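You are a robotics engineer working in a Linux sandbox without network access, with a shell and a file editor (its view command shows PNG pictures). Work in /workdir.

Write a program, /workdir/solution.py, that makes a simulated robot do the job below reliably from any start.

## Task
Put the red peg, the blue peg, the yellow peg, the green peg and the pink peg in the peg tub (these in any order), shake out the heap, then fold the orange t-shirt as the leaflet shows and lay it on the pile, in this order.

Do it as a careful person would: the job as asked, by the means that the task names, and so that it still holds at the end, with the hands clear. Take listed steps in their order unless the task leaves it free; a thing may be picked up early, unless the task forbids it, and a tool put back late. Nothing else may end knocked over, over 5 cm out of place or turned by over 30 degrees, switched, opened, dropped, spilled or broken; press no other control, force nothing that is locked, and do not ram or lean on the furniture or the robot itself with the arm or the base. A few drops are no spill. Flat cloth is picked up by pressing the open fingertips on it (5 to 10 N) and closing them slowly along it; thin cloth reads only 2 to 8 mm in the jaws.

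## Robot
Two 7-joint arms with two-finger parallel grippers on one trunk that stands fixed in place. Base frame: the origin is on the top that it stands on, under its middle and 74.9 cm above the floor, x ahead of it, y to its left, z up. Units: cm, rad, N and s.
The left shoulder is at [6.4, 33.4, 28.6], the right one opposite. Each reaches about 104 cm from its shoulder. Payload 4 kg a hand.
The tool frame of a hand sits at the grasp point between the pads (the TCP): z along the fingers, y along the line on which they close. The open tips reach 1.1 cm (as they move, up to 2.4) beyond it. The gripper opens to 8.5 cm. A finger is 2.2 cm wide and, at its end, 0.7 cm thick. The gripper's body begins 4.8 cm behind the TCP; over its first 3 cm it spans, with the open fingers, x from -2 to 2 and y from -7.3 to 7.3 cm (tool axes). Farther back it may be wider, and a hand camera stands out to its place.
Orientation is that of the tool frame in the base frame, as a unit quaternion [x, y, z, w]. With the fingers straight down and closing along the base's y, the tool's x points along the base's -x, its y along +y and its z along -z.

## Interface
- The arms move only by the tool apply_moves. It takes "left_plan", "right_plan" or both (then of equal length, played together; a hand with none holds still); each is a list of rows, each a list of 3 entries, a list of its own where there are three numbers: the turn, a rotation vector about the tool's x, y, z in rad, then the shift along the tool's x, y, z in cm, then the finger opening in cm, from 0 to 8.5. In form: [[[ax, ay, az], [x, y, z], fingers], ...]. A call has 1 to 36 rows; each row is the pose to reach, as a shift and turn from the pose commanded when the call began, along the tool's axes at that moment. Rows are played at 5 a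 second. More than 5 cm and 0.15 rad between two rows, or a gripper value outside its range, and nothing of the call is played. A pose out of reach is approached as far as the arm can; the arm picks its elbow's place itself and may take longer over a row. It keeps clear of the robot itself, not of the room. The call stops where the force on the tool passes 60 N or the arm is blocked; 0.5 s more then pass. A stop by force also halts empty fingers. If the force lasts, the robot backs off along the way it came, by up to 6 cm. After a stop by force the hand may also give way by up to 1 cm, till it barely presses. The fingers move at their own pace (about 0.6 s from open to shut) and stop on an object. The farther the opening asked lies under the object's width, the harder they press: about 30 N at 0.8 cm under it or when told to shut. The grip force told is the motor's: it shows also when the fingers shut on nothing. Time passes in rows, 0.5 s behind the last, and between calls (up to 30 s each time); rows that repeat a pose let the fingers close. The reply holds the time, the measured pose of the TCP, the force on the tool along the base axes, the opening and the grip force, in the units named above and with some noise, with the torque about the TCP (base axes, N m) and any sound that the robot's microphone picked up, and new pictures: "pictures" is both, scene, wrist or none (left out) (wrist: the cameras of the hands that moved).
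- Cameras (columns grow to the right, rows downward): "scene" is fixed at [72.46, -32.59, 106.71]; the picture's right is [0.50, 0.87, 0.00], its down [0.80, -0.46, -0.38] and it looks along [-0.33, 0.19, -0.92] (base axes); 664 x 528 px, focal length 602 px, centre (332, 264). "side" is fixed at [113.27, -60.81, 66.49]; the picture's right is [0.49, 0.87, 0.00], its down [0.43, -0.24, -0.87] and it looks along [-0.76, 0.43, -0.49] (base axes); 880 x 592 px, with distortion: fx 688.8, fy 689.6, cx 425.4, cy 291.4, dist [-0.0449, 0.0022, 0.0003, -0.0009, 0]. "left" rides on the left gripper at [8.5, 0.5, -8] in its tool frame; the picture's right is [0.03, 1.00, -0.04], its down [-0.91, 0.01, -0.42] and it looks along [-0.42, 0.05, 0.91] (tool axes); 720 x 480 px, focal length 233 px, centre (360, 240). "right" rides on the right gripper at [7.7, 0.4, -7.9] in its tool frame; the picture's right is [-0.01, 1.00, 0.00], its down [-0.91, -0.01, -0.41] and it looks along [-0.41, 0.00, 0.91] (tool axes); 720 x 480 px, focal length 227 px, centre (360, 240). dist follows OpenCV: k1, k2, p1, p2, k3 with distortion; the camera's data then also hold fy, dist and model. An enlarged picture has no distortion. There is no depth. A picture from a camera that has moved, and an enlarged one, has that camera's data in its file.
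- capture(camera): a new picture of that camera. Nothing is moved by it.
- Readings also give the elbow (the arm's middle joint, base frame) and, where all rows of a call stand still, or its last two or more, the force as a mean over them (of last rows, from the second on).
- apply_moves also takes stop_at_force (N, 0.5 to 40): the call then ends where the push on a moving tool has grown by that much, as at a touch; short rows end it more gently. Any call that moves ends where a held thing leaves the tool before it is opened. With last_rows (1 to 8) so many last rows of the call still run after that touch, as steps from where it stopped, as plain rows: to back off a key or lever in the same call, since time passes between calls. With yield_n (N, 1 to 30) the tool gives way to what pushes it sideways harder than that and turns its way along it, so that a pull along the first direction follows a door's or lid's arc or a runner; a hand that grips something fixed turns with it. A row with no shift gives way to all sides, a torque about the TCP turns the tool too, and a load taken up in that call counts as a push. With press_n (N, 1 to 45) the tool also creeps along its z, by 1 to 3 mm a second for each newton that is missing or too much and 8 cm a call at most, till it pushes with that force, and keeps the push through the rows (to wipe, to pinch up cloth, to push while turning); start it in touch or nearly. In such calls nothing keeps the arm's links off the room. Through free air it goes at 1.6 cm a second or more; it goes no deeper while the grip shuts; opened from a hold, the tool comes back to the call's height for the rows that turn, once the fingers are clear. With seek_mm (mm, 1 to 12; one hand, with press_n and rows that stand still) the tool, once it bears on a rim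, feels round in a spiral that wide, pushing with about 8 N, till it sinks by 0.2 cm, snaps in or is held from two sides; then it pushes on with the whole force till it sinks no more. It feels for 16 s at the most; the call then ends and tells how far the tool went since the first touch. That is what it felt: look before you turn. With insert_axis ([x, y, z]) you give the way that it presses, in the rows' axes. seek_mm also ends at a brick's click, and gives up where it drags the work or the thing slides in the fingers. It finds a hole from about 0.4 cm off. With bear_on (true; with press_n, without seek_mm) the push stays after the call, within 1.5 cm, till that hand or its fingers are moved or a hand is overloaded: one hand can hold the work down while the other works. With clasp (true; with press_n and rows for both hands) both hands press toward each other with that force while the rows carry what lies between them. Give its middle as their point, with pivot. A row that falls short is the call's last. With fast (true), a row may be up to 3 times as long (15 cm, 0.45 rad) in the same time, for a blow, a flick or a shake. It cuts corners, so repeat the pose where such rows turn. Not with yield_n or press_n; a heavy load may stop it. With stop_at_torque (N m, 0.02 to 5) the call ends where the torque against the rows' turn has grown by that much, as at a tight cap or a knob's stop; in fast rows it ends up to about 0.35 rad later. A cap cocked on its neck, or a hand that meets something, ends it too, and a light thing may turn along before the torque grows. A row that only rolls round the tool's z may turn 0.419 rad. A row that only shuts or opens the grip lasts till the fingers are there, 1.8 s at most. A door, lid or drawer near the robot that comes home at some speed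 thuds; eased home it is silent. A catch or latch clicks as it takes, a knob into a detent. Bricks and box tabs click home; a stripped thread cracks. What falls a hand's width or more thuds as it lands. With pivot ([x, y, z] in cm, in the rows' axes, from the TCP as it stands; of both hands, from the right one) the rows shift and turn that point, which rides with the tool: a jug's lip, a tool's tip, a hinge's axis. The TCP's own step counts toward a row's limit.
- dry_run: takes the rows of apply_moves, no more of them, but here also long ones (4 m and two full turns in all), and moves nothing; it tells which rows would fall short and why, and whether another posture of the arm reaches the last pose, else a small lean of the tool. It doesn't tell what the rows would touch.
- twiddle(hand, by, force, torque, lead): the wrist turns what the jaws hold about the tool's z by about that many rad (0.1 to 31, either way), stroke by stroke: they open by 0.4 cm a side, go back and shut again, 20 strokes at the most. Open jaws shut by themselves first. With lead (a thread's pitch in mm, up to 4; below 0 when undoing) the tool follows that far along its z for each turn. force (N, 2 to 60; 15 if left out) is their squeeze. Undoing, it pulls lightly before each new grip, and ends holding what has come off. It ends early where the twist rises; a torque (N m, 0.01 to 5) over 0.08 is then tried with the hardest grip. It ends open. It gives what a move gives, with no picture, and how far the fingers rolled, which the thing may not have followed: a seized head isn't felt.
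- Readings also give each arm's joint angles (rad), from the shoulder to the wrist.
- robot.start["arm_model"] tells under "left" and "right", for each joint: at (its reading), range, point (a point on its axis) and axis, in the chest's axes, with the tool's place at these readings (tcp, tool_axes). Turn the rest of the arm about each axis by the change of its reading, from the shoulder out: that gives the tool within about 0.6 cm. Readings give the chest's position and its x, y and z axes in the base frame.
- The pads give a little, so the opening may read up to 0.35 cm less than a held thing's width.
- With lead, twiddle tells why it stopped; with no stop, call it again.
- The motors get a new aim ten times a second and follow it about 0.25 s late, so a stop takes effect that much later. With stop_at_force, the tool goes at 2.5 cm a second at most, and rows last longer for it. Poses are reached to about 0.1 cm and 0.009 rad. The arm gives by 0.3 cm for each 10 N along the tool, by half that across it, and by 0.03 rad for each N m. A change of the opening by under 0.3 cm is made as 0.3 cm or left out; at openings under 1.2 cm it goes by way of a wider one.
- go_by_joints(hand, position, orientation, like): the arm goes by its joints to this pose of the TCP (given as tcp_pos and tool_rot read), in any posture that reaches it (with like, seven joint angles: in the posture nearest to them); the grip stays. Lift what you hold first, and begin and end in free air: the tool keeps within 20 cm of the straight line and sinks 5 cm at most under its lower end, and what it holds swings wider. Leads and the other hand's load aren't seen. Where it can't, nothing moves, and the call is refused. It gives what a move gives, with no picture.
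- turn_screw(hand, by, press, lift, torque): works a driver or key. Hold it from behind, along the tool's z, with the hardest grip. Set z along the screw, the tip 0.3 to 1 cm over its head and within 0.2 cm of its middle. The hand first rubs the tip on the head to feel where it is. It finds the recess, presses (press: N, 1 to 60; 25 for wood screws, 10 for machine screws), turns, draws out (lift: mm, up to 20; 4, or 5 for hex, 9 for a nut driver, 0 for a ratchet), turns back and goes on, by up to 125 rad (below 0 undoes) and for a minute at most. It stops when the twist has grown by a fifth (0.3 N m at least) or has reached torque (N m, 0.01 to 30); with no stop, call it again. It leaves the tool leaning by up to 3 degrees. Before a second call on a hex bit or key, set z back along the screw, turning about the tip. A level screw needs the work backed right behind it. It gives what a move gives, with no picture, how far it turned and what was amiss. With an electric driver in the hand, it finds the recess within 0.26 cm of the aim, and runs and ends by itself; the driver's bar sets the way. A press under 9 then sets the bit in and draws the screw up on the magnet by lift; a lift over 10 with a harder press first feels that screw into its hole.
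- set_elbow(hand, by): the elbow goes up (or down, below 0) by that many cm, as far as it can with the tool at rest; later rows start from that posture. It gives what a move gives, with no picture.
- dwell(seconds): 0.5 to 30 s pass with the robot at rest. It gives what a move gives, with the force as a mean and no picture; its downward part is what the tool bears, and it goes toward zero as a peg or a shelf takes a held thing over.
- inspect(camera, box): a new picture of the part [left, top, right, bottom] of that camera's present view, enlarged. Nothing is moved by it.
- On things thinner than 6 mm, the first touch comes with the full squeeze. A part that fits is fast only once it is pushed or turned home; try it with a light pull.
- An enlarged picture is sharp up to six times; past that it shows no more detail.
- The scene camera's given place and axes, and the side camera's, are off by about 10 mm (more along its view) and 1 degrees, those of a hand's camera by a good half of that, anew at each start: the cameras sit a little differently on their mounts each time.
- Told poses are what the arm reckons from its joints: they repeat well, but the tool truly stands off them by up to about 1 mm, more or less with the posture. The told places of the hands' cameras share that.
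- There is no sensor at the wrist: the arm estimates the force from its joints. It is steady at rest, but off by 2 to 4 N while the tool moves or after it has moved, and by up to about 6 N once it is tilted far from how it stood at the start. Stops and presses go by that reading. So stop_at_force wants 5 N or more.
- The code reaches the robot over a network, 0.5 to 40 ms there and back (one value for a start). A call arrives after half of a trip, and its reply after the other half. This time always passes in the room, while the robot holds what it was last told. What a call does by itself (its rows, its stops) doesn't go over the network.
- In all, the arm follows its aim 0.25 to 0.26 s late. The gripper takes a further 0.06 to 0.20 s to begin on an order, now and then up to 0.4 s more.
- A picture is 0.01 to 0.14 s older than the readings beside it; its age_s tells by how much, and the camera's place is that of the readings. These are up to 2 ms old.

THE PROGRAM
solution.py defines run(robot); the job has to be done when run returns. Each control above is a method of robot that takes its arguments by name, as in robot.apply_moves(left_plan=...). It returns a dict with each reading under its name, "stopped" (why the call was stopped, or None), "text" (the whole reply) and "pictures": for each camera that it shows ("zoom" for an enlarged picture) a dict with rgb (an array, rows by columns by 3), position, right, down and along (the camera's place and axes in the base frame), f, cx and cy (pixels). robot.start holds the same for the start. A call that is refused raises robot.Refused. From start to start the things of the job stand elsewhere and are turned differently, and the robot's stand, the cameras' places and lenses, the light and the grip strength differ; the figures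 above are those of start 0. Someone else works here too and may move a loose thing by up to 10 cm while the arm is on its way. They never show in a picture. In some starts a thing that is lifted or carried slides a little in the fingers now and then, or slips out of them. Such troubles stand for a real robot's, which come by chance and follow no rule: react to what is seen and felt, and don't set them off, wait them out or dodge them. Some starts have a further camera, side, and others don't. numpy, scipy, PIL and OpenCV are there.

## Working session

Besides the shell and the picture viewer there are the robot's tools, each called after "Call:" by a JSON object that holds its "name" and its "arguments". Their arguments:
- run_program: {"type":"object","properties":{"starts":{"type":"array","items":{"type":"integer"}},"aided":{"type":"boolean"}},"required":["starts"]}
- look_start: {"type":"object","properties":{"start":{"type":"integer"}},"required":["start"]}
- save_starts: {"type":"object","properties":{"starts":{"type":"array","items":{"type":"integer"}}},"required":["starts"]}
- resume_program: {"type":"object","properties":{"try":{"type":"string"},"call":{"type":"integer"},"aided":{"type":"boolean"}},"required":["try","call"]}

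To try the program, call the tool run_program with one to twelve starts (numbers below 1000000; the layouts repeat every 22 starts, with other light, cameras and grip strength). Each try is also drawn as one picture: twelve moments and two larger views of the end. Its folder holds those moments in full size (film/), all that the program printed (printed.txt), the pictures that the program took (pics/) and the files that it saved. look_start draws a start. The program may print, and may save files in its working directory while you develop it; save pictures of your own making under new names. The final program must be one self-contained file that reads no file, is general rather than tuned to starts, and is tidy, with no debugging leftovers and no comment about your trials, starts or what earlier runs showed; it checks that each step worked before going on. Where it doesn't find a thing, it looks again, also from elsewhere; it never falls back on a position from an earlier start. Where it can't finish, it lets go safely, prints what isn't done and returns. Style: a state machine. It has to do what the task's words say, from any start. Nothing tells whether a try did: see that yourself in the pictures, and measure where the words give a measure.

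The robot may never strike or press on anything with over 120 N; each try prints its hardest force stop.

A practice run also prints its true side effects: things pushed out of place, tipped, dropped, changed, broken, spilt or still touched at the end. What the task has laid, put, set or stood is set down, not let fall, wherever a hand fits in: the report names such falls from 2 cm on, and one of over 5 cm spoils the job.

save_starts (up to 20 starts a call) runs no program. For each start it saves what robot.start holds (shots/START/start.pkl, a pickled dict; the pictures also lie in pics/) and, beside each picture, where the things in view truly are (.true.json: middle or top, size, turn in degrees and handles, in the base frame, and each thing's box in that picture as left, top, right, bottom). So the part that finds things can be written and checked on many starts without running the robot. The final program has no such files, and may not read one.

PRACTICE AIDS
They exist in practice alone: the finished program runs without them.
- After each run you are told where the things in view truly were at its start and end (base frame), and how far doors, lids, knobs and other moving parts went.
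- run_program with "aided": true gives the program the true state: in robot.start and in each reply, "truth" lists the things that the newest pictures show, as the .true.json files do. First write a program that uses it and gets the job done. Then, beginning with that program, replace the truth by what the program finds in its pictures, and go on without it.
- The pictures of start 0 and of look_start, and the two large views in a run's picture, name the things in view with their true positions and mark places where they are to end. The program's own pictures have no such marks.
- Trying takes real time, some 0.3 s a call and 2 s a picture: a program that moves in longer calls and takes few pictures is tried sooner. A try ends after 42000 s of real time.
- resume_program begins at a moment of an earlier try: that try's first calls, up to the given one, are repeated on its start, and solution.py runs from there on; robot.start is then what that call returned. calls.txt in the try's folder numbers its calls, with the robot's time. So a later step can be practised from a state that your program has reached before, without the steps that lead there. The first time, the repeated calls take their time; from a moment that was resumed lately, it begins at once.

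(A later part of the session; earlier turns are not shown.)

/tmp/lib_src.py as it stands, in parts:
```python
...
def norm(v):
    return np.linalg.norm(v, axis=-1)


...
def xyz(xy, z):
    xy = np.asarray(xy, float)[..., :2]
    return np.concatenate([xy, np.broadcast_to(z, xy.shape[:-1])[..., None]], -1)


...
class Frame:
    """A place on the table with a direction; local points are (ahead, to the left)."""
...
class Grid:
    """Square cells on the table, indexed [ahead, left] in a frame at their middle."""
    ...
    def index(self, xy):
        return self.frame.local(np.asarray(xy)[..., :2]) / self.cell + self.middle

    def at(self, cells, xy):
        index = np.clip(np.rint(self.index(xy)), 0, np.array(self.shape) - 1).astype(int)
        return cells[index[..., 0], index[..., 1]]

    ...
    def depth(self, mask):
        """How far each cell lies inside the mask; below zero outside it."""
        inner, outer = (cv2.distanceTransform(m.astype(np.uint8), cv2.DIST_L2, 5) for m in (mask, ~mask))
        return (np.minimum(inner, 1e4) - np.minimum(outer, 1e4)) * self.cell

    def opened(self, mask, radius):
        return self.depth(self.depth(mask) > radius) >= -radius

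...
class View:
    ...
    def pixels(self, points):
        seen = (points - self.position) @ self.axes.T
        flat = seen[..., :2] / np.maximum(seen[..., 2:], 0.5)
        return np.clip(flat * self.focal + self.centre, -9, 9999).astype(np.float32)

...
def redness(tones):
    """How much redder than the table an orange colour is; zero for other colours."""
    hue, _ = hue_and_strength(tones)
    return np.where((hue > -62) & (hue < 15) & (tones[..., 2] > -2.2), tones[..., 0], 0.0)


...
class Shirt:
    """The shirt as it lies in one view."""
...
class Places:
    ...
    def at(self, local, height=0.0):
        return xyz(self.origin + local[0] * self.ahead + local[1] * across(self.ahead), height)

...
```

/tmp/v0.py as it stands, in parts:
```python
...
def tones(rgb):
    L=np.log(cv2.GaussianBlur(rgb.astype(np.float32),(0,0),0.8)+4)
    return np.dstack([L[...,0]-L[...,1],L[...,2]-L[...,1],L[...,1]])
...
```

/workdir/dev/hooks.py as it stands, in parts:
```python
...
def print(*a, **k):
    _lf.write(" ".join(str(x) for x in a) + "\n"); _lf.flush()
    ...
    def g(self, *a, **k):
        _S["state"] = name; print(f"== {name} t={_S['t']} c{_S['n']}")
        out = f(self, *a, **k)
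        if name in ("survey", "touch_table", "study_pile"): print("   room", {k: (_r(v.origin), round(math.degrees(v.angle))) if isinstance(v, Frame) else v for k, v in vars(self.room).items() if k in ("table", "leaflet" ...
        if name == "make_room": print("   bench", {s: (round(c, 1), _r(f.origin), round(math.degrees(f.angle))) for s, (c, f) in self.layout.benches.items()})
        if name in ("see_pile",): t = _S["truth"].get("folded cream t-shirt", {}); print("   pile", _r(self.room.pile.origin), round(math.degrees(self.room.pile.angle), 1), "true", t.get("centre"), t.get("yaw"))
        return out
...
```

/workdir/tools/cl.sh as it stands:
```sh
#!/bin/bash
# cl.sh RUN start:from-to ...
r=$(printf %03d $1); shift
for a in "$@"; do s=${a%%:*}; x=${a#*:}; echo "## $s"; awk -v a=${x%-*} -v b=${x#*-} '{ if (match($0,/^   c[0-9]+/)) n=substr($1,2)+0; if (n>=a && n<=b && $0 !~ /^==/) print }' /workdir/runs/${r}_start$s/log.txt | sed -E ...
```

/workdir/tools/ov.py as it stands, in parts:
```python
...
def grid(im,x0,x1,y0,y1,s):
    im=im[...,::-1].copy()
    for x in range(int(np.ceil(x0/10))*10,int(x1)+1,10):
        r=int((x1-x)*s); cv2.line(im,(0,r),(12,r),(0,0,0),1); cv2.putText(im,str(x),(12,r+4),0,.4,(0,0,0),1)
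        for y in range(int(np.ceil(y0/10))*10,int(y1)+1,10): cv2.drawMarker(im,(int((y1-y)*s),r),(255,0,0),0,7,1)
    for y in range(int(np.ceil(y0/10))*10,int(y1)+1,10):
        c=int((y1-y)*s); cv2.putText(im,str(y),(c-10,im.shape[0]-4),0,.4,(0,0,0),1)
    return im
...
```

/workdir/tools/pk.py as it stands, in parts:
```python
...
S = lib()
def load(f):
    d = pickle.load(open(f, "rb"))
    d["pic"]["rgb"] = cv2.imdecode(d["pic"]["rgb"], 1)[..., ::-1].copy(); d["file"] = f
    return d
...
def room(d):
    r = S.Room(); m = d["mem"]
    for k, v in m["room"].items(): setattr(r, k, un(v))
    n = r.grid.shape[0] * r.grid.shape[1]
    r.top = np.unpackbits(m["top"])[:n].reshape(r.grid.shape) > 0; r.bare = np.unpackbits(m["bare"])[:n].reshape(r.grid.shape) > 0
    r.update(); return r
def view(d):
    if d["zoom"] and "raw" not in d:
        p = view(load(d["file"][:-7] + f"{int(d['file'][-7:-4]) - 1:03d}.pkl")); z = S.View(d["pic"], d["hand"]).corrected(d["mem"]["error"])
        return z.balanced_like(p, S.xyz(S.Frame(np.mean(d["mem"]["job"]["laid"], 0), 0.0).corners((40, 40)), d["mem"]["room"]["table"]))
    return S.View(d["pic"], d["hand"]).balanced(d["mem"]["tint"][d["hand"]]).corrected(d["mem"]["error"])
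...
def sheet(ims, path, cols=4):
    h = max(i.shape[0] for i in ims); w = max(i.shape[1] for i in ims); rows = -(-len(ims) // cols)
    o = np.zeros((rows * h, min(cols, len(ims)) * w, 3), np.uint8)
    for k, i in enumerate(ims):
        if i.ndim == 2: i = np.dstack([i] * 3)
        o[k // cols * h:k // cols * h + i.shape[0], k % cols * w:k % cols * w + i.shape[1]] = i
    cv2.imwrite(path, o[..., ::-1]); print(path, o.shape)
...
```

```bash
cd /workdir && W=230 tools/cl.sh 36 89:366-372 89:382-384 89:394-401; grep -n 'room\|bench' runs/036_start89/log.txt | cut -c1-260; echo; W=200 tools/cl.sh 36 89:195-225 | grep -v capture
```

```text
## 89
c366 m3 L[20.9,59.2,10.6] h-61 l[0,0] o0.0 F[-0,0,-2] R[27.9,31.5,10.4] h104 l[6,8] o0.0 F[-2,1,-1]
c367 m10 L[42,44.1,35.9] h-45 l[-0,-0] o2.99 F[0,0,-2] R[30,29.2,22.8] h105 l[-5,27] o4.0 F[-1,2,0] sw7
c368 capture
pile [33.7, 46.9] 195.0 true [33.7, 46.9, 3.9] 103.0
c369 m5 R[22.7,9.1,36.2] h105 l[-0,0] o4.0 F[-2,1,-1]
c370 capture
c371 inspect 
plan worst 11.8 0.38s 
plan worst 12.3 0.40s 
plan worst 16.6 0.37s {'left': [[42.0, 44.0, 36.0], [40.0, 26.0, 26.0], [30.0, 12.0, 15.0], [16.0, 6.0, 15.0], [16.0, 6.0, 5.0], [16.0, 6.0, 5.0], [16.0, 6.0, 5.0], [16.0, 6.0, 5.0], [16.0, 6.0, 5.0], [16.0, 6.0, 5.0], [16.0, 6.0,
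plan worst 16.6 0.38s {'left': [[42.0, 44.0, 36.0], [40.0, 26.0, 26.0], [30.0, 12.0, 15.0], [23.0, 9.0, 15.0], [16.0, 6.0, 15.0], [16.0, 6.0, 5.0], [16.0, 6.0, 5.0], [16.0, 6.0, 5.0], [16.0, 6.0, 5.0], [16.0, 6.0, 5.0], [16.0, 6.0
plan worst 16.6 0.39s {'left': [[42.0, 44.0, 36.0], [40.0, 26.0, 26.0], [30.0, 12.0, 15.0], [23.0, 9.0, 15.0], [20.0, 8.0, 15.0], [16.0, 6.0, 15.0], [16.0, 6.0, 5.0], [16.0, 6.0, 5.0], [16.0, 6.0, 5.0], [16.0, 6.0, 5.0], [16.0, 6.
c372 m36 L[30.3,13.2,13.2] h39 l[0,-33] o5.49 F[-0,2,-1] R[28.8,9.6,5.1] h17 l[-9,10] o5.49 F[-2,0,1] !! stopped in row 29 (left hand): the arm was blocked (hand on the other arm)
lay_on_pile: a move was stopped: stopped in row 29 (left hand): the arm was blocked (hand on the other arm); the commanded pose is now the measured one
## 89
c382 capture
c383 inspect 
plan worst 19.4 0.34s {'left': [[42.0, 44.0, 36.0], [40.0, 26.0, 26.0], [30.0, 12.0, 15.0], [16.0, 6.0, 15.0], [16.0, 6.0, 5.0], [16.0, 6.0, 5.0], [16.0, 6.0, 5.0], [16.0, 6.0, 5.0], [16.0, 6.0, 5.0], [16.0, 6.0, 5.0], [16.0, 6.0,
plan worst 19.4 0.41s {'left': [[42.0, 44.0, 36.0], [40.0, 26.0, 26.0], [30.0, 12.0, 15.0], [23.0, 9.0, 15.0], [16.0, 6.0, 15.0], [16.0, 6.0, 10.0], [16.0, 6.0, 5.0], [16.0, 6.0, 5.0], [16.0, 6.0, 5.0], [16.0, 6.0, 5.0], [16.0, 6.
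plan worst 19.4 0.43s {'left': [[42.0, 44.0, 36.0], [40.0, 26.0, 26.0], [30.0, 12.0, 15.0], [23.0, 9.0, 15.0], [20.0, 8.0, 15.0], [16.0, 6.0, 15.0], [16.0, 6.0, 10.0], [16.0, 6.0, 5.0], [16.0, 6.0, 5.0], [16.0, 6.0, 5.0], [16.0, 6
c384 m29 L[32.2,12.8,14] h10 l[0,-35] o5.49 F[-0,3,-1] sw6 R[26.3,10.6,15.1] h-26 l[-16,35] o5.49 F[-2,2,-1] !! stopped in row 17 (left hand): the arm was blocked (hand on the other arm)
lay_on_pile: a move was stopped: stopped in row 17 (left hand): the arm was blocked (hand on the other arm); the commanded pose is now the measured one
## 89
c394 capture
c395 inspect 
plan worst 5.2 0.37s 
plan worst 12.5 0.39s 
plan worst 16.7 0.38s {'left': [[42.0, 44.0, 36.0], [40.0, 26.0, 26.0], [30.0, 12.0, 15.0], [16.0, 6.0, 15.0], [16.0, 6.0, 5.0], [16.0, 6.0, 5.0], [16.0, 6.0, 5.0], [16.0, 6.0, 5.0], [16.0, 6.0, 5.0], [16.0, 6.0, 5.0], [16.0, 6.0,
plan worst 16.7 0.38s {'left': [[42.0, 44.0, 36.0], [40.0, 26.0, 26.0], [30.0, 12.0, 15.0], [23.0, 9.0, 15.0], [16.0, 6.0, 15.0], [16.0, 6.0, 5.0], [16.0, 6.0, 5.0], [16.0, 6.0, 5.0], [16.0, 6.0, 5.0], [16.0, 6.0, 5.0], [16.0, 6.0
plan worst 16.7 0.38s {'left': [[42.0, 44.0, 36.0], [40.0, 26.0, 26.0], [30.0, 12.0, 15.0], [23.0, 9.0, 15.0], [20.0, 8.0, 15.0], [16.0, 6.0, 15.0], [16.0, 6.0, 5.0], [16.0, 6.0, 5.0], [16.0, 6.0, 5.0], [16.0, 6.0, 5.0], [16.0, 6.
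c396 m36 L[16.4,6,14.9] h45 l[5,-11] o5.49 F[1,3,0] sw17 R[30,9.8,4.9] h20 l[-10,9] o5.49 F[-2,2,-1]
c397 m6 L[16.4,6,5.2] h34 l[-4,11] o5.49 F[0,2,-1] sw21 R[30.3,10,5.1] h20 l[-16,7] o5.49 F[-2,1,0]
c398 set_elb L[16.4,6.1,5.2] h34 l[-4,11] o5.49 F[-0,1,-2]
c399 m4 L[16.5,6,0.2] h20 l[-4,11] o5.49 F[-0,1,0] sw6 R[30.2,9.9,0.2] h20 l[-28,3] o5.49 F[-0,0,1]
c400 m1 L[15.9,7.6,0.2] h19 l[-4,12] o0.88 F[-1,1,7] sw7 R[29.9,11.6,0] h20 l[-28,3] o0.83 F[-1,0,5]
plan worst 12.9 0.32s 
plan worst 20.4 0.34s {'left': [[14.0, 12.0, 8.0], [12.0, 20.0, 19.0], [11.0, 21.0, 30.0], [11.0, 29.0, 30.0], [12.0, 31.0, 30.0], [12.0, 33.0, 30.0], [13.0, 37.0, 30.0], [15.0, 44.0, 30.0], [18.0, 50.0, 30.0], [18.0, 50.0, 26.0],
c401 m36 L[11.2,27.2,29.5] h-2 l[3,33] o0.68 F[-1,-0,-2] R[25.6,27.2,29.6] h-7 l[-22,26] o0.81 F[-1,2,0] !! left hand out of reach: row 18 (row 18: the arm would meet the robot's body; short by 1.4 cm and 0.14 rad)
lay_on_pile: a move fell short
13:   room {'table': -0.4, 'leaflet': ([-19.9, 10.4], 102), 'pile': ([25.0, 52.2], 8), 'board': ([26.5, -11.5], 0), 'tub': ([26.5, -11.5], 0), 'heap': array([ 5.17307692, 16.59230769])}
20:   room {'table': np.float64(0.01152700630476755), 'leaflet': ([-19.9, 10.4], 102), 'pile': ([25.0, 52.2], 8), 'board': ([26.5, -11.5], 0), 'tub': ([26.5, -11.5], 0), 'heap': array([ 5.17307692, 16.59230769])}
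25:   room {'table': np.float64(0.01152700630476755), 'leaflet': ([-19.9, 10.4], 102), 'pile': ([26.5, 51.2], 192), 'board': ([26.5, -11.5], 0), 'tub': ([26.5, -11.5], 0), 'heap': array([ 5.17307692, 16.59230769])}
120:== make_room t=152.1 c97
129:   bench {1: (69.5, [4.5, 7.5], 20), -1: (48.0, [4.5, 71.5], 220)}
130:== make_room t=176.8 c105
134:   bench {1: (16.2, [22.5, 21.5], 280), -1: (17.1, [30.5, -16.5], 100)}

## 89
c195 m14 L[18.4,-15.7,35.2] h0 l[5,-11] o4.08 F[1,2,-0] R[41.9,-43.8,36.1] h105 l[-0,-1] o3.48 F[0,-0,-1]
c197 inspect 
M c197 check_packet length=22.4 width=19.2 out=0.585 fill=0.945 at [26.0, -13.0] 278 open 0.28
c198 m22 L[36.4,50.5,26.1] h105 l[-0,-0] o4.08 F[-1,2,-2]
pile [26.7, 50.9] 191.0 true [26.4, 51.0, 3.9] 100.0
c200 m16 L[14.8,63.1,10.6] h101 l[-0,0] o0.0 F[1,2,-0] sw7 R[20.4,35.1,10.4] h101 l[-11,12] o0.0 F[-1,0,1]
c201 m5 L[14.6,63.1,0.2] h101 l[1,-6] o0.0 F[-0,0,-1] sw8 R[20.2,35,0.2] h101 l[-9,4] o0.0 F[-1,1,-1]
c202 m2 L[15.2,61,0.3] h101 l[1,-5] o0.0 F[-0,4,-1] sw7 R[19.7,37.2,0.2] h101 l[-9,4] o0.0 F[-0,-2,1]
c203 m5 L[15.2,61,0.3] h101 l[1,-5] o0.0 F[-1,14,-2] sw7 R[19.8,37.4,0.1] h101 l[-9,3] o0.0 F[-1,-15,5]
c204 m8 L[21.2,58,0.3] h101 l[1,-4] o0.0 F[-6,19,0] sw6 R[26,34.5,0.1] h101 l[-1,4] o0.0 F[-0,-17,5]
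c205 m2 L[20.5,60.5,0.3] h101 l[1,-4] o0.0 F[-0,0,-1] sw7 R[26.2,31.6,0.1] h101 l[-1,5] o0.0 F[-0,2,-1]
c206 m3 L[20.8,60.3,10.5] h101 l[0,-0] o0.0 F[0,1,-1] sw7 R[26.4,32.3,10.5] h102 l[-1,6] o0.0 F[-1,1,-1]
c207 m11 L[42,44,35.9] h90 l[-0,0] o3.04 F[0,1,-2] R[34.5,36,23.6] h105 l[8,23] o4.03 F[-2,-0,0] sw7
pile [33.1, 47.6] 195.0 true [32.9, 47.6, 3.9] 103.0
c209 m15 L[17.8,-12.6,34.9] h-15 l[5,-11] o4.03 F[-0,3,-1] R[42.1,-44,35.6] h30 l[0,0] o4.03 F[-1,1,-1] sw7
c211 inspect 
plan worst 47.9 0.40s {'right': [[42.0, -44.0, 36.0], [41.0, -26.0, 25.0], [31.0, -11.0, 15.0], [17.0, -4.0, 15.0], [17.0, -4.0, 5.0], [17.0, -4.0, 5.0], [17.0, -4.0, 5.0], [17.0, -4.0, 5.0], [17.0, -
plan worst 47.9 0.45s {'right': [[42.0, -44.0, 36.0], [41.0, -26.0, 25.0], [31.0, -11.0, 15.0], [24.0, -8.0, 15.0], [17.0, -4.0, 15.0], [17.0, -4.0, 10.0], [17.0, -4.0, 5.0], [17.0, -4.0, 5.0], [17.0,
plan worst 47.9 0.46s {'right': [[42.0, -44.0, 36.0], [41.0, -26.0, 25.0], [31.0, -11.0, 15.0], [24.0, -8.0, 15.0], [17.0, -4.0, 15.0], [17.0, -4.0, 10.0], [17.0, -4.0, 8.0], [17.0, -4.0, 5.0], [17.0,
c212 m23 L[31.8,-2.3,5.1] h8 l[-23,-15] o5.56 F[0,-0,-1] R[16.8,-4.1,5.1] h8 l[2,-12] o5.51 F[-1,0,-0] sw19
c213 set_elb R[16.8,-4,5.2] h8 l[2,-12] o5.51 F[-1,1,-1]
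c214 m4 L[31.8,-2.3,0.3] h9 l[-17,-14] o5.56 F[-0,1,-1] R[16.7,-4,0.3] h8 l[8,-11] o5.56 F[-2,0,0]
c215 m1 L[32.3,-4.1,0.1] h8 l[-17,-15] o0.81 F[0,2,5] R[16.9,-5.7,0.3] h8 l[8,-11] o1.2 F[-0,0,16]
c216 m36 L[19.1,46,30] h97 l[-3,-17] o0.75 F[-0,0,-2] sw7 R[20.7,31.4,29.6] h97 l[-3,17] o0.91 F[-1,2,-1]
c217 m4 L[17.4,51.2,30.1] h105 l[5,-18] o0.75 F[1,0,-1] R[21.2,36.6,30.1] h105 l[-5,18] o0.91 F[-2,1,0]
c218 m16 L[38.9,57,6.3] h105 l[5,-18] o0.75 F[-2,1,1] sw16 R[42.7,42.5,6.5] h105 l[1,26] o0.91 F[-3,1,2]
c219 m1 L[38.9,56.9,6.2] h105 l[5,-18] o4.45 F[1,2,-2] sw16 R[42.8,42.6,6.5] h105 l[1,26] o4.52 F[-1,1,0]
c220 m4 L[43.6,58.3,6.3] h105 l[-4,-16] o4.47 F[-1,1,-1] sw16 R[47.6,43.8,6.3] h105 l[8,31] o4.55 F[-2,2,0]
c221 m2 L[43.7,58.2,13.5] h105 l[-4,-15] o4.45 F[0,1,-1] sw16 R[47.6,43.8,13.5] h105 l[6,38] o4.52 F[-1,2,1]
c222 m19 L[44.2,45.1,36.2] h105 l[0,-0] o4.08 F[-0,1,-3] sw15 R[41.8,-44,35.6] h30 l[0,0] o4.52 F[-2,1,-0]
c223 set_elb L[44.2,45.1,36.1] h105 l[0,-0] o4.03 F[-0,-0,0]
c225 inspect 
M c225 check_pile collar=0.392 length=20.3 width=18.2 dv=-0.578 du=-0.503 turn=-3.42 edges=2.43 out=1.14 fill=0.936 at [26.0, -13.0] 278 open 0.28
```

```bash
cd /workdir && grep -n '^   M c[0-9]* check' runs/036_start74/log.txt runs/036_start77/log.txt | cut -c1-200; sed -n 1,30p tools/pick.py
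```

```text
runs/036_start74/log.txt:219:   M c180 check_packet length=23.3 width=19.6 out=0.789 fill=0.946 at [57.0, -18.0] 282 open 0.3
runs/036_start74/log.txt:268:   M c215 check_pile collar=1.57 length=23.1 width=11.1 dv=-1.7 du=-1.06 turn=-0.825 edges=5.15 out=5.23 fill=1.45 at [57.0, -18.0] 283 open 0.32
runs/036_start74/log.txt:280:   M c224 check_packet length=18.9 width=16.4 out=1.76 fill=0.929 at [57.0, -19.0] 272 open 0.2
runs/036_start74/log.txt:415:   M c334 check_packet length=22.2 width=18.2 out=0.461 fill=0.951 at [58.0, -19.0] 281 open 0.26
runs/036_start74/log.txt:457:   M c362 check_pile collar=0.992 length=23.5 width=18.4 dv=0.114 du=0.544 turn=1.46 edges=1.11 out=1.24 fill=0.959 at [58.0, -19.0] 281 open 0.29
runs/036_start77/log.txt:326:   M c267 check_packet length=22.2 width=18.2 out=0.652 fill=0.949 at [54.0, -28.0] 284 open 0.26
runs/036_start77/log.txt:360:   M c293 check_pile collar=1.85 length=22.9 width=20 dv=0.0526 du=0.768 turn=6.8 edges=2.6 out=1.66 fill=0.936 at [54.0, -28.0] 284 open 0.3
runs/036_start77/log.txt:372:   M c302 check_packet length=19.6 width=18.3 out=2.51 fill=0.928 at [55.0, -29.0] 267 open 0.22
runs/036_start77/log.txt:619:   M c495 check_packet length=22.7 width=18 out=0.469 fill=0.949 at [50.0, -24.0] 273 open 0.27
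runs/036_start77/log.txt:642:   M c510 check_packet length=22.6 width=18 out=0.468 fill=0.95 at [50.0, -24.0] 273 open 0.27
"""tools/pick.py RUN start:call ... -> larger top views"""
import sys; sys.path.insert(0,'/workdir/tools')
from pk import *
run=int(sys.argv[1]); ims=[]; C=float(os.environ.get('C',0.125)); Z=float(os.environ.get('Z',56))
for a in sys.argv[2:]:
    p=list(map(int,a.split(':'))); r,s,c=([run]+p)[-3:]
    d=load(f"/workdir/runs/{r:03d}_start{s}/p{c:03d}.pkl"); t=d['truth'].get('orange t-shirt')
    im,px=ortho(d,t['centre'] if t else np.mean(d['mem']['job']['laid'],0),(Z,Z),C,t['centre'][2] if t else 0.3)
    label(im,f"{a} {d['state']} "+(f"open {t['lies_open']} top {t['top_z']-d['mem']['room']['table']:.1f}" if t else '')); ims.append(im)
sheet(ims,'/workdir/view/a.png',int(os.environ.get('N',4)))
```

```bash
cd /workdir && Z=40 C=0.125 N=4 python3 tools/pick.py 36 74:180 74:215 77:267 77:293 89:197 89:225 74:362 && W=200 tools/cl.sh 36 74:200-213 77:282-291 | grep -v capture
```

```text
/workdir/view/a.png (640, 1280, 3)
## 74
c200 m33 L[80.8,22.4,30] h2 l[26,-15] o0.64 F[-1,-2,-2] R[66.2,18.2,30] h2 l[24,17] o0.85 F[0,1,-2]
plan worst 5.0 0.06s 
c201 m16 L[87.2,1.1,6.4] h2 l[32,-7] o0.64 F[0,-2,-2] sw6 R[72.8,-3.4,6.5] h2 l[24,17] o0.85 F[-0,1,0] sw10
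c202 m1 L[87.3,1.1,6.6] h2 l[32,-7] o4.55 F[1,-1,-2] sw6 R[72.9,-3.3,7] h2 l[24,17] o4.53 F[1,1,-1] sw10
c203 m4 L[88.7,-3.7,6.4] h2 l[35,-15] o4.55 F[0,-1,-3] R[74.3,-8.2,6.6] h2 l[28,17] o4.53 F[1,0,-1] sw10
c204 m2 L[88.6,-3.7,13.6] h2 l[35,-15] o4.55 F[1,-1,-2] R[74.4,-8.1,13.5] h2 l[28,17] o4.53 F[-1,1,-1] sw11
c205 m12 L[64.9,6,33] h15 l[23,-8] o4.05 F[1,-0,-1] sw9 R[42.2,-44.1,36.2] h0 l[0,0] o4.53 F[0,1,-1]
c206 set_elb L[65,6,33.1] h15 l[23,-8] o4.05 F[-1,-1,-3]
c208 m11 L[41.8,43.9,36] h15 l[0,-0] o4.05 F[0,-1,-3] R[70.1,-15.4,33.6] h-60 l[14,-12] o4.05 F[-0,0,0]
c210 m14 L[68.2,7.7,32.8] h-0 l[22,-8] o4.05 F[1,-1,-1] R[41.9,-44.2,36.2] h-45 l[-0,-0] o4.05 F[0,1,0]
c212 inspect 
c213 m8 L[41.8,43.8,36] h0 l[0,0] o4.05 F[0,-0,-3] R[68.9,-20.7,35.6] h-75 l[12,1] o4.05 F[-1,0,1]
## 77
c282 m17 L[44.7,-21,5.2] h14 l[33,-4] o5.51 F[-2,0,1] sw14 R[59.5,-16.5,5] h14 l[15,-8] o5.54 F[0,-1,0]
c283 set_elb L[44.6,-20.9,5.2] h14 l[33,-4] o5.51 F[-2,-0,1] sw6
c284 m4 L[44.7,-20.9,0.2] h14 l[33,-4] o5.51 F[-2,-0,1] sw7 R[59.3,-16.6,0.3] h14 l[15,-9] o5.54 F[2,-1,1]
c285 m1 L[45,-22.8,0.1] h14 l[33,-4] o0.79 F[-3,-0,8] sw6 R[59.8,-18.1,0.1] h14 l[16,-9] o0.65 F[-0,-1,8]
c286 m34 L[83.6,4.3,29.8] h-59 l[30,-18] o0.65 F[-2,-1,-0] R[91.3,-8.3,29.4] h-59 l[40,10] o0.61 F[1,-3,0]
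c287 m16 L[64.4,-7,6.5] h-59 l[16,-27] o0.65 F[-2,-0,3] sw10 R[72.2,-19.9,6.3] h-59 l[20,-2] o0.61 F[2,-1,2]
c288 m1 L[64.4,-7.2,6.3] h-59 l[16,-27] o4.57 F[-2,-2,0] sw10 R[72.3,-19.8,6.8] h-59 l[20,-2] o4.54 F[1,-1,1]
c289 m4 L[60.1,-9.6,6.4] h-59 l[15,-24] o4.57 F[-1,-1,2] sw8 R[67.9,-22.4,6.4] h-59 l[24,6] o4.54 F[-0,-2,0]
c290 m2 L[60,-9.7,13.4] h-59 l[7,-28] o4.57 F[-0,-1,0] sw10 R[67.8,-22.4,13.4] h-59 l[24,6] o4.54 F[2,-0,-1]
c291 m12 L[42.1,44.1,35.9] h-30 l[0,-0] o4.57 F[-0,-0,-1] R[65,-4.3,34.2] h-45 l[23,8] o4.0 F[1,0,1]
```

View /workdir/view/a.png

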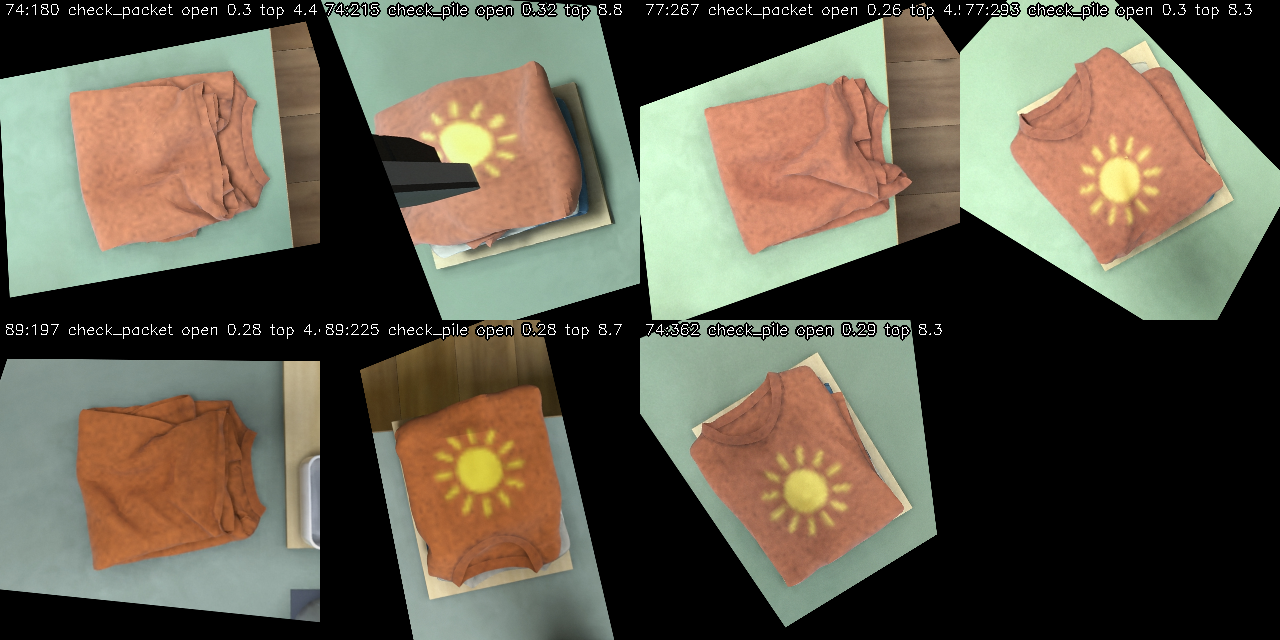

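```bash
cd /workdir && cat tools/pk.py | head -60; sed -n '/^def is_lit/,$p' dev/src/20_view.py | head -60; grep -n "def orange_cells" -A16 dev/src/20_view.py
```

```text
"""helpers to load saved pictures of runs"""
import sys, glob, pickle, types, os
import numpy as np, cv2
def lib():
    src = "".join(open(f).read() for f in sorted(glob.glob("/workdir/dev/src/*.py")))
    open("/tmp/lib_src.py", "w").write(src)
    m = types.ModuleType("sol"); sys.modules["sol"] = m
    exec(compile(src, "/tmp/lib_src.py", "exec"), m.__dict__)
    return m
S = lib()
def load(f):
    d = pickle.load(open(f, "rb"))
    d["pic"]["rgb"] = cv2.imdecode(d["pic"]["rgb"], 1)[..., ::-1].copy(); d["file"] = f
    return d
def files(run, s): return sorted(glob.glob(f"/workdir/runs/{run:03d}_start{s}/p[0-9]*.pkl"))
def un(v): return S.Frame(v[1], v[2]) if isinstance(v, tuple) and len(v) == 3 and isinstance(v[0], str) and v[0] == "F" else v
def room(d):
    r = S.Room(); m = d["mem"]
    for k, v in m["room"].items(): setattr(r, k, un(v))
    n = r.grid.shape[0] * r.grid.shape[1]
    r.top = np.unpackbits(m["top"])[:n].reshape(r.grid.shape) > 0; r.bare = np.unpackbits(m["bare"])[:n].reshape(r.grid.shape) > 0
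    r.update(); return r
def view(d):
    if d["zoom"] and "raw" not in d:
        p = view(load(d["file"][:-7] + f"{int(d['file'][-7:-4]) - 1:03d}.pkl")); z = S.View(d["pic"], d["hand"]).corrected(d["mem"]["error"])
        return z.balanced_like(p, S.xyz(S.Frame(np.mean(d["mem"]["job"]["laid"], 0), 0.0).corners((40, 40)), d["mem"]["room"]["table"]))
    return S.View(d["pic"], d["hand"]).balanced(d["mem"]["tint"][d["hand"]]).corrected(d["mem"]["error"])
def ortho(d, centre, size, cell, z, v=None):
    """top view: +x up, +y left"""
    v = v or view(d); g = S.Grid(S.Frame(np.array(centre[:2], float), np.pi), size, cell)
    im = cv2.remap(v.rgb, v.pixels(S.xyz(g.xy, z)), None, cv2.INTER_AREA if False else cv2.INTER_LINEAR)
    px = lambda p: tuple(int(round(c)) for c in g.index(np.array(p[:2], float))[::-1])
    return im, px
def sheet(ims, path, cols=4):
    h = max(i.shape[0] for i in ims); w = max(i.shape[1] for i in ims); rows = -(-len(ims) // cols)
    o = np.zeros((rows * h, min(cols, len(ims)) * w, 3), np.uint8)
    for k, i in enumerate(ims):
        if i.ndim == 2: i = np.dstack([i] * 3)
        o[k // cols * h:k // cols * h + i.shape[0], k % cols * w:k % cols * w + i.shape[1]] = i
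    cv2.imwrite(path, o[..., ::-1]); print(path, o.shape)
def label(im, t, at=(4, 14), c=(255, 255, 255)):
    cv2.putText(im, t, at, 0, 0.5, (0, 0, 0), 3); cv2.putText(im, t, at, 0, 0.5, c, 1)
def marks(im, px, d):
    t = d["truth"].get("orange t-shirt")
    if t:
        for k, c in enumerate(t["own_corners"]): cv2.circle(im, px(c), 4, (0, 0, 255) if k < 2 else (0, 160, 0), 1); label(im, "HhCc"[k], px(c))
        cv2.circle(im, px(t["neck"]), 4, (0, 0, 0), 1); label(im, "N", px(t["neck"]))
def shirt(d):
    v = view(d); r = room(d)
    c = (v.position + v.axes[2] * (r.table - v.position[2]) / v.axes[2][2])[:2]
    t = d["truth"].get("orange t-shirt"); c = np.mean(d["mem"]["job"]["laid"], 0)
    return S.Shirt(v, r, S.Grid(S.Frame(np.array(c[:2], float), 0.0), (76, 76), 0.125))
def zooms(run, s): return [d for d in map(load, files(run, s)) if d["zoom"]]
def is_lit(tones):
    return tones[..., 2] > -0.8


def hue_and_strength(tones):
    colour = tones[..., :2] - WHITE
    return np.degrees(angle_of(colour)), norm(colour)


def redness(tones):
    """How much redder than the table an orange colour is; zero for other colours."""
    hue, _ = hue_and_strength(tones)
    return np.where((hue > -62) & (hue < 15) & (tones[..., 2] > -2.2), tones[..., 0], 0.0)


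def orange_cells(grid, red):
    """The cells that are about as red as the reddest broad patch, which wood never is."""
    ranked, least = np.sort(red[grid.opened(red > 0.35, 1.2)]), round(80 / grid.cell ** 2)
    return red > (0.62 * ranked[-least] if len(ranked) >= least else np.inf)


134:def orange_cells(grid, red):
135-    """The cells that are about as red as the reddest broad patch, which wood never is."""
136-    ranked, least = np.sort(red[grid.opened(red > 0.35, 1.2)]), round(80 / grid.cell ** 2)
137-    return red > (0.62 * ranked[-least] if len(ranked) >= least else np.inf)
138-
139-
```

```bash
cd /workdir && cat > /tmp/t.py <<'E'
import sys; sys.path.insert(0,'/workdir/tools')
from pk import *
ims=[]
for c in (207,209,211,214):
    d=load(f"/workdir/runs/036_start74/p{c:03d}.pkl"); v=view(d); r=room(d); pts=d['mem']['job']['laid']
    sh=S.Shirt(v,r,S.Grid(S.Frame(pts.mean(0),0.0),(110,110),0.5),6.3)
    rim=sh.grid.depth(sh.mask); a=sh.tones[(rim<-0.9)&(rim>-2),2]
    f=S.Shirt(v,r,S.Grid(S.Frame(sh.centre,0.0),(72,72),0.125),6.3)
    print(c,d['hand'],round(sh.area),round(f.area),np.isnan(a).mean(),np.mean(a<-1.3),v.position.round(),np.ptp(pts,axis=0).round())
    im=v.rgb.copy()
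    for p in v.pixels(S.xyz(pts,r.table)): cv2.circle(im,tuple(map(int,p)),3,(255,0,0),-1)
    for p in v.pixels(S.xyz(f.outline[::6],6.3+r.table)): cv2.circle(im,tuple(map(int,p)),1,(0,0,255),-1)
    ims.append(im[:400,180:540])
sheet(ims,'/workdir/view/a.png',4)
E
python3 /tmp/t.py
```

```text
207 left 528 471 0.10730593607305935 0.045662100456621 [70. 10. 46.] [36. 39.]
209 right 355 354 0.0 0.18701298701298702 [ 73. -21.  45.] [87. 32.]
211 left 489 411 0.0580964153275649 0.05686032138442522 [73.  9. 46.] [25. 32.]
214 right 373 373 0.0 0.10714285714285714 [ 70. -29.  45.] [93. 15.]
/workdir/view/a.png (400, 1440, 3)
```

View /workdir/view/a.png

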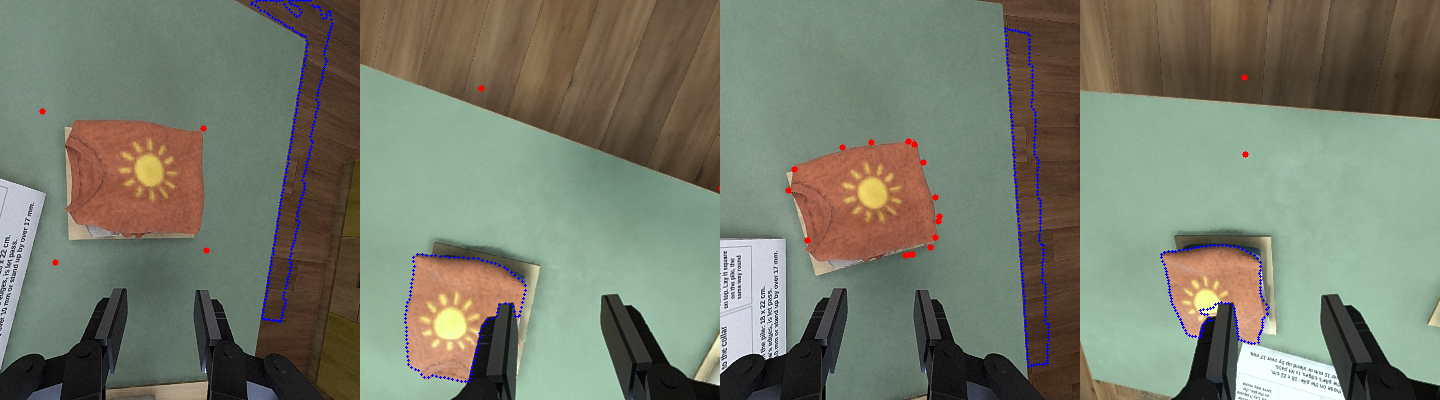

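```bash
cd /workdir && cat > /tmp/t.py <<'E'
import sys; sys.path.insert(0,'/workdir/tools')
from pk import *
import re
seen=set(); rows=[]
for d_ in sorted(glob.glob('/workdir/runs/03[0-6]_start*'))[::-1]:
    s=int(d_.split('start')[1])
    if s in seen: continue
    cs=re.findall(r'M c(\d+) (?:check_packet|fold_hem|judge)',open(d_+'/log.txt').read())
    if not cs: continue
    seen.add(s)
    for c in cs[-2:]:
        try: d=load(f"{d_}/p{int(c)-1:03d}.pkl")
        except Exception: continue
        if d['zoom']: continue
        try: v=view(d); r=room(d)
        except Exception as e: continue
        pts=d['mem']['job']['laid']; g=S.Grid(S.Frame(pts.mean(0),0.0),(110,110),0.5)
        sh=S.Shirt(v,r,g,0.5)
        if not sh.found: continue
        fl=r.grid.at((r.inland<-3)&(r.inland>-25),g.xy)&np.isfinite(sh.tones[...,2])
        if fl.sum()<200: continue
        a=np.nanmedian(sh.tones[sh.mask],0); b=np.nanmedian(sh.tones[fl],0)
        red=S.redness(sh.tones); thr=0.62*np.sort(red[sh.mask])[-320]
        t=sh.tones-a
        near=(S.norm(t[...,:2])<0.17)&(t[...,2]>-0.4)
        rows.append((np.mean(red[fl]>thr),s,d['hand'][0],a.round(2),b.round(2),np.mean((red[fl]>thr)&near[fl]),near[sh.mask&~sh.sun].mean()))
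rows.sort(key=lambda r:-r[0])
for r in rows[:14]: print(f"{r[0]:.2f}",*r[1:5],f"{r[5]:.2f} {r[6]:.2f}")
print(len(rows),np.percentile([r[6] for r in rows],[0,10,50]))
E
python3 /tmp/t.py
```

```text
Traceback (most recent call last):
  File "/tmp/t.py", line 8, in <module>
    cs=re.findall(r'M c(\d+) (?:check_packet|fold_hem|judge)',open(d_+'/log.txt').read())
                                                              ~~~~^^^^^^^^^^^^^^^
FileNotFoundError: [Errno 2] No such file or directory: '/workdir/runs/033_start24/log.txt'
```

```bash
cd /workdir && sed -i "s/    if s in seen: continue/    if s in seen or not os.path.exists(d_+'\/log.txt'): continue/" /tmp/t.py && python3 /tmp/t.py
```

```text
0.79 74 r [ 0.6  -0.13 -0.39] [ 0.41 -0.18 -0.78] 0.01 0.98
0.74 3 l [ 0.66 -0.33 -0.37] [ 0.44 -0.39 -0.68] 0.00 0.97
0.71 40 l [ 0.67 -0.3  -0.57] [ 0.47 -0.21 -0.98] 0.01 0.84
0.71 74 r [ 0.57 -0.14 -0.36] [ 0.39 -0.16 -0.81] 0.06 0.97
0.70 76 r [ 0.57 -0.35 -0.13] [ 0.41 -0.3  -0.45] 0.25 0.90
0.67 69 l [ 0.57 -0.18 -0.27] [ 0.39 -0.23 -0.89] 0.00 0.97
0.64 81 r [ 0.53 -0.28 -0.15] [ 0.34 -0.25 -0.43] 0.16 0.96
0.63 81 r [ 0.52 -0.28 -0.13] [ 0.34 -0.25 -0.4 ] 0.26 0.96
0.63 65 r [ 0.68 -0.19 -0.24] [ 0.44 -0.09 -0.5 ] 0.00 0.97
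0.62 28 l [ 0.62 -0.11 -0.56] [ 0.43 -0.29 -1.04] 0.00 0.91
0.62 75 r [ 0.57 -0.31 -0.52] [ 0.37 -0.18 -0.96] 0.00 0.94
0.57 75 r [ 0.58 -0.3  -0.5 ] [ 0.39 -0.19 -0.94] 0.00 0.96
0.57 69 l [ 0.57 -0.18 -0.29] [ 0.39 -0.23 -0.9 ] 0.00 0.94
0.56 3 r [ 0.59 -0.24 -0.37] [ 0.38 -0.26 -0.61] 0.02 0.97
107 [0.77520814 0.89609789 0.95989123]
```

```bash
cd /workdir && python3 - <<'E'
import re
s=open('/tmp/t.py').read()
s=s[:s.index("        t=sh.tones-a")]+'''        rows.append([s]+[g.opened(red*k>thr,0.3)[fl].mean() for k in (0.72,0.76,0.8,0.85)]+[(red*k>thr)[sh.mask&~sh.sun&(g.depth(sh.mask)>0.6)].mean() for k in (0.72,0.76,0.8,0.85)])
rows=np.array(rows)
print(np.percentile(rows[:,1:5],[80,90,97,100],axis=0).round(2)); print(np.percentile(rows[:,5:],[0,3,10,50],axis=0).round(2))
'''
open('/tmp/t.py','w').write(s)
E
python3 /tmp/t.py
```

```text
[[0.   0.   0.01 0.03]
 [0.01 0.01 0.02 0.05]
 [0.02 0.02 0.04 0.11]
 [0.03 0.03 0.07 0.17]]
[[0.39 0.52 0.65 0.77]
 [0.81 0.88 0.94 0.95]
 [0.89 0.96 0.98 0.99]
 [1.   1.   1.   1.  ]]
```

```bash
cd /workdir && grep -n '^[a-z_]*: ' runs/036_start77/log.txt | cut -c1-150; for n in $(grep -n 'did not hold\|fold_hem: ' runs/036_start77/log.txt | cut -d: -f1); do sed -n "$((n-8)),${n}p" runs/036_start77/log.txt | sed -E 's/\[[0-9]+s\] t=[0-9.]+ //; s/^ +//; s/ qL.*//; s/apply_m/m/; s/ sw[0-5]\b//g' | cut -c1-220; echo; done
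```

```text
398:return_pile: the hands did not hold the board
597:fold_hem: a move fell short
632:fetch_pile: the hands did not hold the board
pile [90.3, -17.7] 124.0 true [90.2, -17.8, 3.9] 32.0
c315 m14 L[75.3,-7.7,10.4] h-56 l[19,-13] o0.0 F[-2,-2,0] R[93.9,-35.6,9.6] h-41 l[37,10] o0.0 F[2,0,0]
c316 m5 L[75.1,-7.7,0.1] h-71 l[24,2] o0.0 F[-2,0,-1] R[94,-35.6,0.1] h-56 l[36,18] o0.0 F[1,-1,2]
c317 m2 L[76.5,-9.7,0.3] h-71 l[25,2] o0.0 F[-3,0,1] R[92.6,-33.7,0.2] h-56 l[30,13] o0.0 F[0,-1,1]
c318 m5 L[77.1,-10.1,0.3] h-71 l[24,3] o0.0 F[-10,10,6] R[92.2,-33.8,0.2] h-57 l[30,12] o0.0 F[9,-11,1]
c319 m6 L[79.9,-9.4,0.7] h-81 l[25,-2] o0.0 F[-4,3,9] R[89.4,-32.6,0.2] h-66 l[30,13] o0.0 F[6,-5,2]
c320 m2 L[78.5,-6.3,0.7] h-81 l[26,-2] o0.0 F[-0,-2,5] R[90.8,-35.4,-0.1] h-66 l[29,13] o0.0 F[0,-0,2]
c321 m3 L[77.9,-5.4,9.8] h-82 l[24,-4] o0.0 F[-1,0,-0] R[90.9,-36.9,10.4] h-68 l[29,12] o0.0 F[1,-0,0]
return_pile: the hands did not hold the board

== fold_hem t=923.0 c473
c474 m8 R[39.4,-13.8,35.9] h0 l[0,-0] o3.85 F[1,-2,2] sw15
c475 set_elb R[39.4,-13.8,35.9] h0 l[0,-0] o3.85 F[1,-2,3] sw7
c476 capture
c477 inspect # open 0.51 top 4.2 own [[46.0, 7.0], [52.0, 7.0], [56.0, -23.0], [49.0, -23.0]] neck [51.0, -34.0, 0.0]
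M c477 fold_hem length=43.4 width=18.1 out=0.438 off=0.0924 w3=16.9 w20=18.5 w35=18 at [49.0, 6.0] 273 open 0.51
c478 m18 L[41.8,6.6,17.1] h-138 l[27,-3] o3.85 F[-2,0,1] R[55.1,7.8,10.9] h1 l[-0,0] o3.85 F[-0,0,2] sw6 !! left hand out of reach: row 13 (row 13: the arm would meet the other arm; short by 1.4 cm and 0.087 rad)
c479 dwell
fold_hem: a move fell short

pile [91.5, -18.1] 116.0 true [91.4, -18.1, 3.9] 25.0
c498 m14 L[77.7,-6.2,10.4] h-64 l[24,-12] o0.0 F[-2,-0,2] R[92.5,-36.2,10] h-49 l[32,0] o0.0 F[0,0,0] sw6
c499 m5 L[77.8,-5.8,-0.1] h-79 l[24,-1] o0.0 F[-1,-1,1] R[92.5,-36.4,0.1] h-64 l[28,14] o0.0 F[1,-2,0]
c500 m3 L[78.8,-8.1,0.1] h-79 l[25,-1] o0.0 F[-2,1,0] R[91.6,-34.2,-0] h-64 l[29,14] o0.0 F[2,-2,2]
c501 m5 L[79.3,-8.5,0.2] h-79 l[24,-1] o0.0 F[-8,11,3] R[91.2,-34.5,0.1] h-65 l[29,13] o0.0 F[7,-11,-1]
c502 m25 L[68,0.9,-0.1] h-109 l[5,-10] o0.0 F[3,9,-0] R[64.8,-12.1,0.1] h-94 l[0,1] o0.0 F[-2,-10,2] sw12
c503 m2 L[68.6,3.9,0.2] h-108 l[6,-10] o0.0 F[-0,-0,1] R[63.9,-15.1,-0.1] h-94 l[0,1] o0.0 F[1,-2,2] sw12
c504 m4 L[70.2,10.4,10.5] h-104 l[6,-9] o0.0 F[0,-1,1] R[62.4,-22.2,10.5] h-103 l[-0,0] o0.0 F[-1,-1,2] sw13
fetch_pile: the hands did not hold the board
```

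```bash
cd /workdir && grep -c 'did not hold' runs/03[2-6]_start*/log.txt | grep -v ':0'; cat runs/03[3-6]_start*/log.txt | grep -E '^[a-z_]+: ' | sed -E 's/row [0-9]+//; s/[0-9]+ N//' | cut -c1-110 | sort | uniq -c | sort -rn | head -30; W=200 tools/cl.sh 36 77:306-314 77:322-326 77:505-512| grep -v capture
```

```text
runs/032_start23/log.txt:1
runs/032_start24/log.txt:1
runs/032_start28/log.txt:1
runs/032_start29/log.txt:1
runs/032_start34/log.txt:1
runs/032_start35/log.txt:5
runs/032_start36/log.txt:1
runs/032_start37/log.txt:2
runs/036_start77/log.txt:2
     17 choose_peg: the arms can't get there
     13 fetch_pile: a move fell short
      6 return_pile: a move fell short
      5 return_pile: the arms can't get there
      3 study_pile: the arms can't get there
      2 lay_on_pile: a move was stopped: stopped in  (left hand): the arm was blocked (hand on the other arm); the com
      2 lay_by_shoulders: what was held left the fingers
      1 stow_peg: the peg left the fingers
      1 return_pile: the hands did not hold the board
      1 lay_on_pile: a move fell short
      1 lay_by_shoulders: go_by_joints was refused: it found no way there; nothing moved
      1 lay_by_shoulders: a move fell short
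      1 judge: go_by_joints was refused: it found no way there; nothing moved
      1 fold_sides: the fingers closed on nothing
      1 fold_hem: a move fell short
      1 fetch_pile: the hands did not hold the board
      1 check_packet: the arms can't get there
## 77
c306 set_elb R[57,-12.1,10.4] h16 l[0,0] o0.0 F[-1,-2,1]
c307 m5 L[85.9,5.3,0.3] h31 l[22,-24] o0.0 F[-1,-1,2] R[57,-12.2,0.1] h31 l[-0,-0] o0.0 F[1,1,2]
c308 m3 L[83.7,4,-0.1] h31 l[17,-18] o0.0 F[-1,-2,0] R[58.8,-10.8,0.2] h31 l[0,0] o0.0 F[0,0,1]
c309 m5 L[83.2,4.1,0.3] h32 l[19,-17] o0.0 F[11,7,0] R[59.7,-10.5,0.1] h31 l[-1,-1] o0.0 F[-14,-7,8]
c310 m35 L[77.5,-9,-0] h100 l[24,-0] o0.0 F[-10,15,6] R[91.4,-33.3,0.4] h113 l[25,3] o0.0 F[8,-14,-0]
c311 m2 L[75.5,-7,0.2] h100 l[24,-0] o0.0 F[-2,0,0] R[92.9,-34.9,0.1] h113 l[25,2] o0.0 F[1,1,2]
c312 m3 L[76,-7,10.4] h105 l[19,-9] o0.0 F[-2,-0,-0] R[92.8,-36.1,10.5] h120 l[31,10] o0.0 F[-0,-0,2]
c313 m12 L[42,44.1,35.8] h60 l[0,-0] o2.99 F[0,-1,-2] R[71.2,-21.8,22.6] h30 l[21,18] o4.0 F[1,-0,-0]
pile [90.3, -17.7] 124.0 true [90.2, -17.8, 3.9] 32.0
## 77
c322 m1 L[78,-5.5,10.6] h-82 l[24,-4] o2.81 F[-2,-1,0] R[91,-36.8,11.5] h-68 l[30,12] o2.81 F[1,1,1]
c323 m2 L[80.7,-0.1,13.1] h-82 l[24,-4] o2.81 F[-1,-0,0] R[90.7,-42.8,13.8] h-68 l[30,12] o2.81 F[0,-0,1]
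c324 m12 L[42.2,44,36.1] h-45 l[-0,-0] o3.1 F[-1,-0,-1] R[41.9,-43.9,35.9] h-60 l[0,-0] o3.1 F[-0,-1,1]
c325 m10 R[71.2,-23.1,22.9] h15 l[23,4] o4.0 F[2,0,-0]
pile [90.0, -14.2] 110.0 true [89.9, -14.2, 3.9] 18.0
## 77
c505 m1 L[70.2,10.5,10.9] h-104 l[6,-9] o2.81 F[-0,-1,0] R[62.4,-22.2,10.7] h-103 l[-0,0] o2.81 F[-1,-1,0] sw13
c506 m2 L[72.2,16.2,13.8] h-104 l[6,-9] o2.81 F[-0,-1,1] R[63.5,-28,13.8] h-103 l[-0,0] o2.81 F[-0,-1,0] sw12
c507 m9 L[42.1,43.9,35.9] h-45 l[-0,0] o3.1 F[-1,0,-1] R[42,-43.9,35.9] h-75 l[0,-0] o3.1 F[-1,-2,-1]
c508 m6 R[42.9,-20.1,36.1] h-30 l[0,-0] o4.0 F[-0,-1,-0]
c510 inspect 
M c510 check_packet length=22.6 width=18 out=0.468 fill=0.95 at [50.0, -24.0] 273 open 0.27
c511 m8 R[66.5,-4.4,24.4] h-15 l[11,5] o4.0 F[2,-2,1]
Traceback (most recent call last):
File "solution.py", line 2290, in run
job.run()
~~~~~~~^^
File "solution.py", line 1600, in run
state = state()
File "solution.py", line 2272, in g
out = f(self, *a, **k)
File "solution.py", line 2136, in fetch_pile
pile = self.see_pile()
File "solution.py", line 2272, in g
out = f(self, *a, **k)
File "solution.py", line 2099, in see_pile
self.see_tray(self.pile, find_pile if self.cover is None else under_shirt)
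~~~~~~~~~~~~~^^^^^^^^^^^^^^^^^^^^^^^^^^^^^^^^^^^^^^^^^^^^^^^^^^^^^^^^^^^^^
File "solution.py", line 1673, in see_tray
view = self.look(aimed.corners(np.add(tray.size, 10)), height, not found)
File "solution.py", line 1667, in look
return eyes.take(hand)
~~~~~~~~~^^^^^^
File "solution.py", line 709, in take
~~~~~~~~~~~~~~^^^^^^^^^^^^^^^^^^^^^^^^
File "solution.py", line 2299, in _capped
if _S["t"] > 1000: raise RuntimeError("CAP")
^^^^^^^^^^^^^^^^^^^^^^^^^
RuntimeError: CAP

END t=1001.4 real=5454 cpu=84
```

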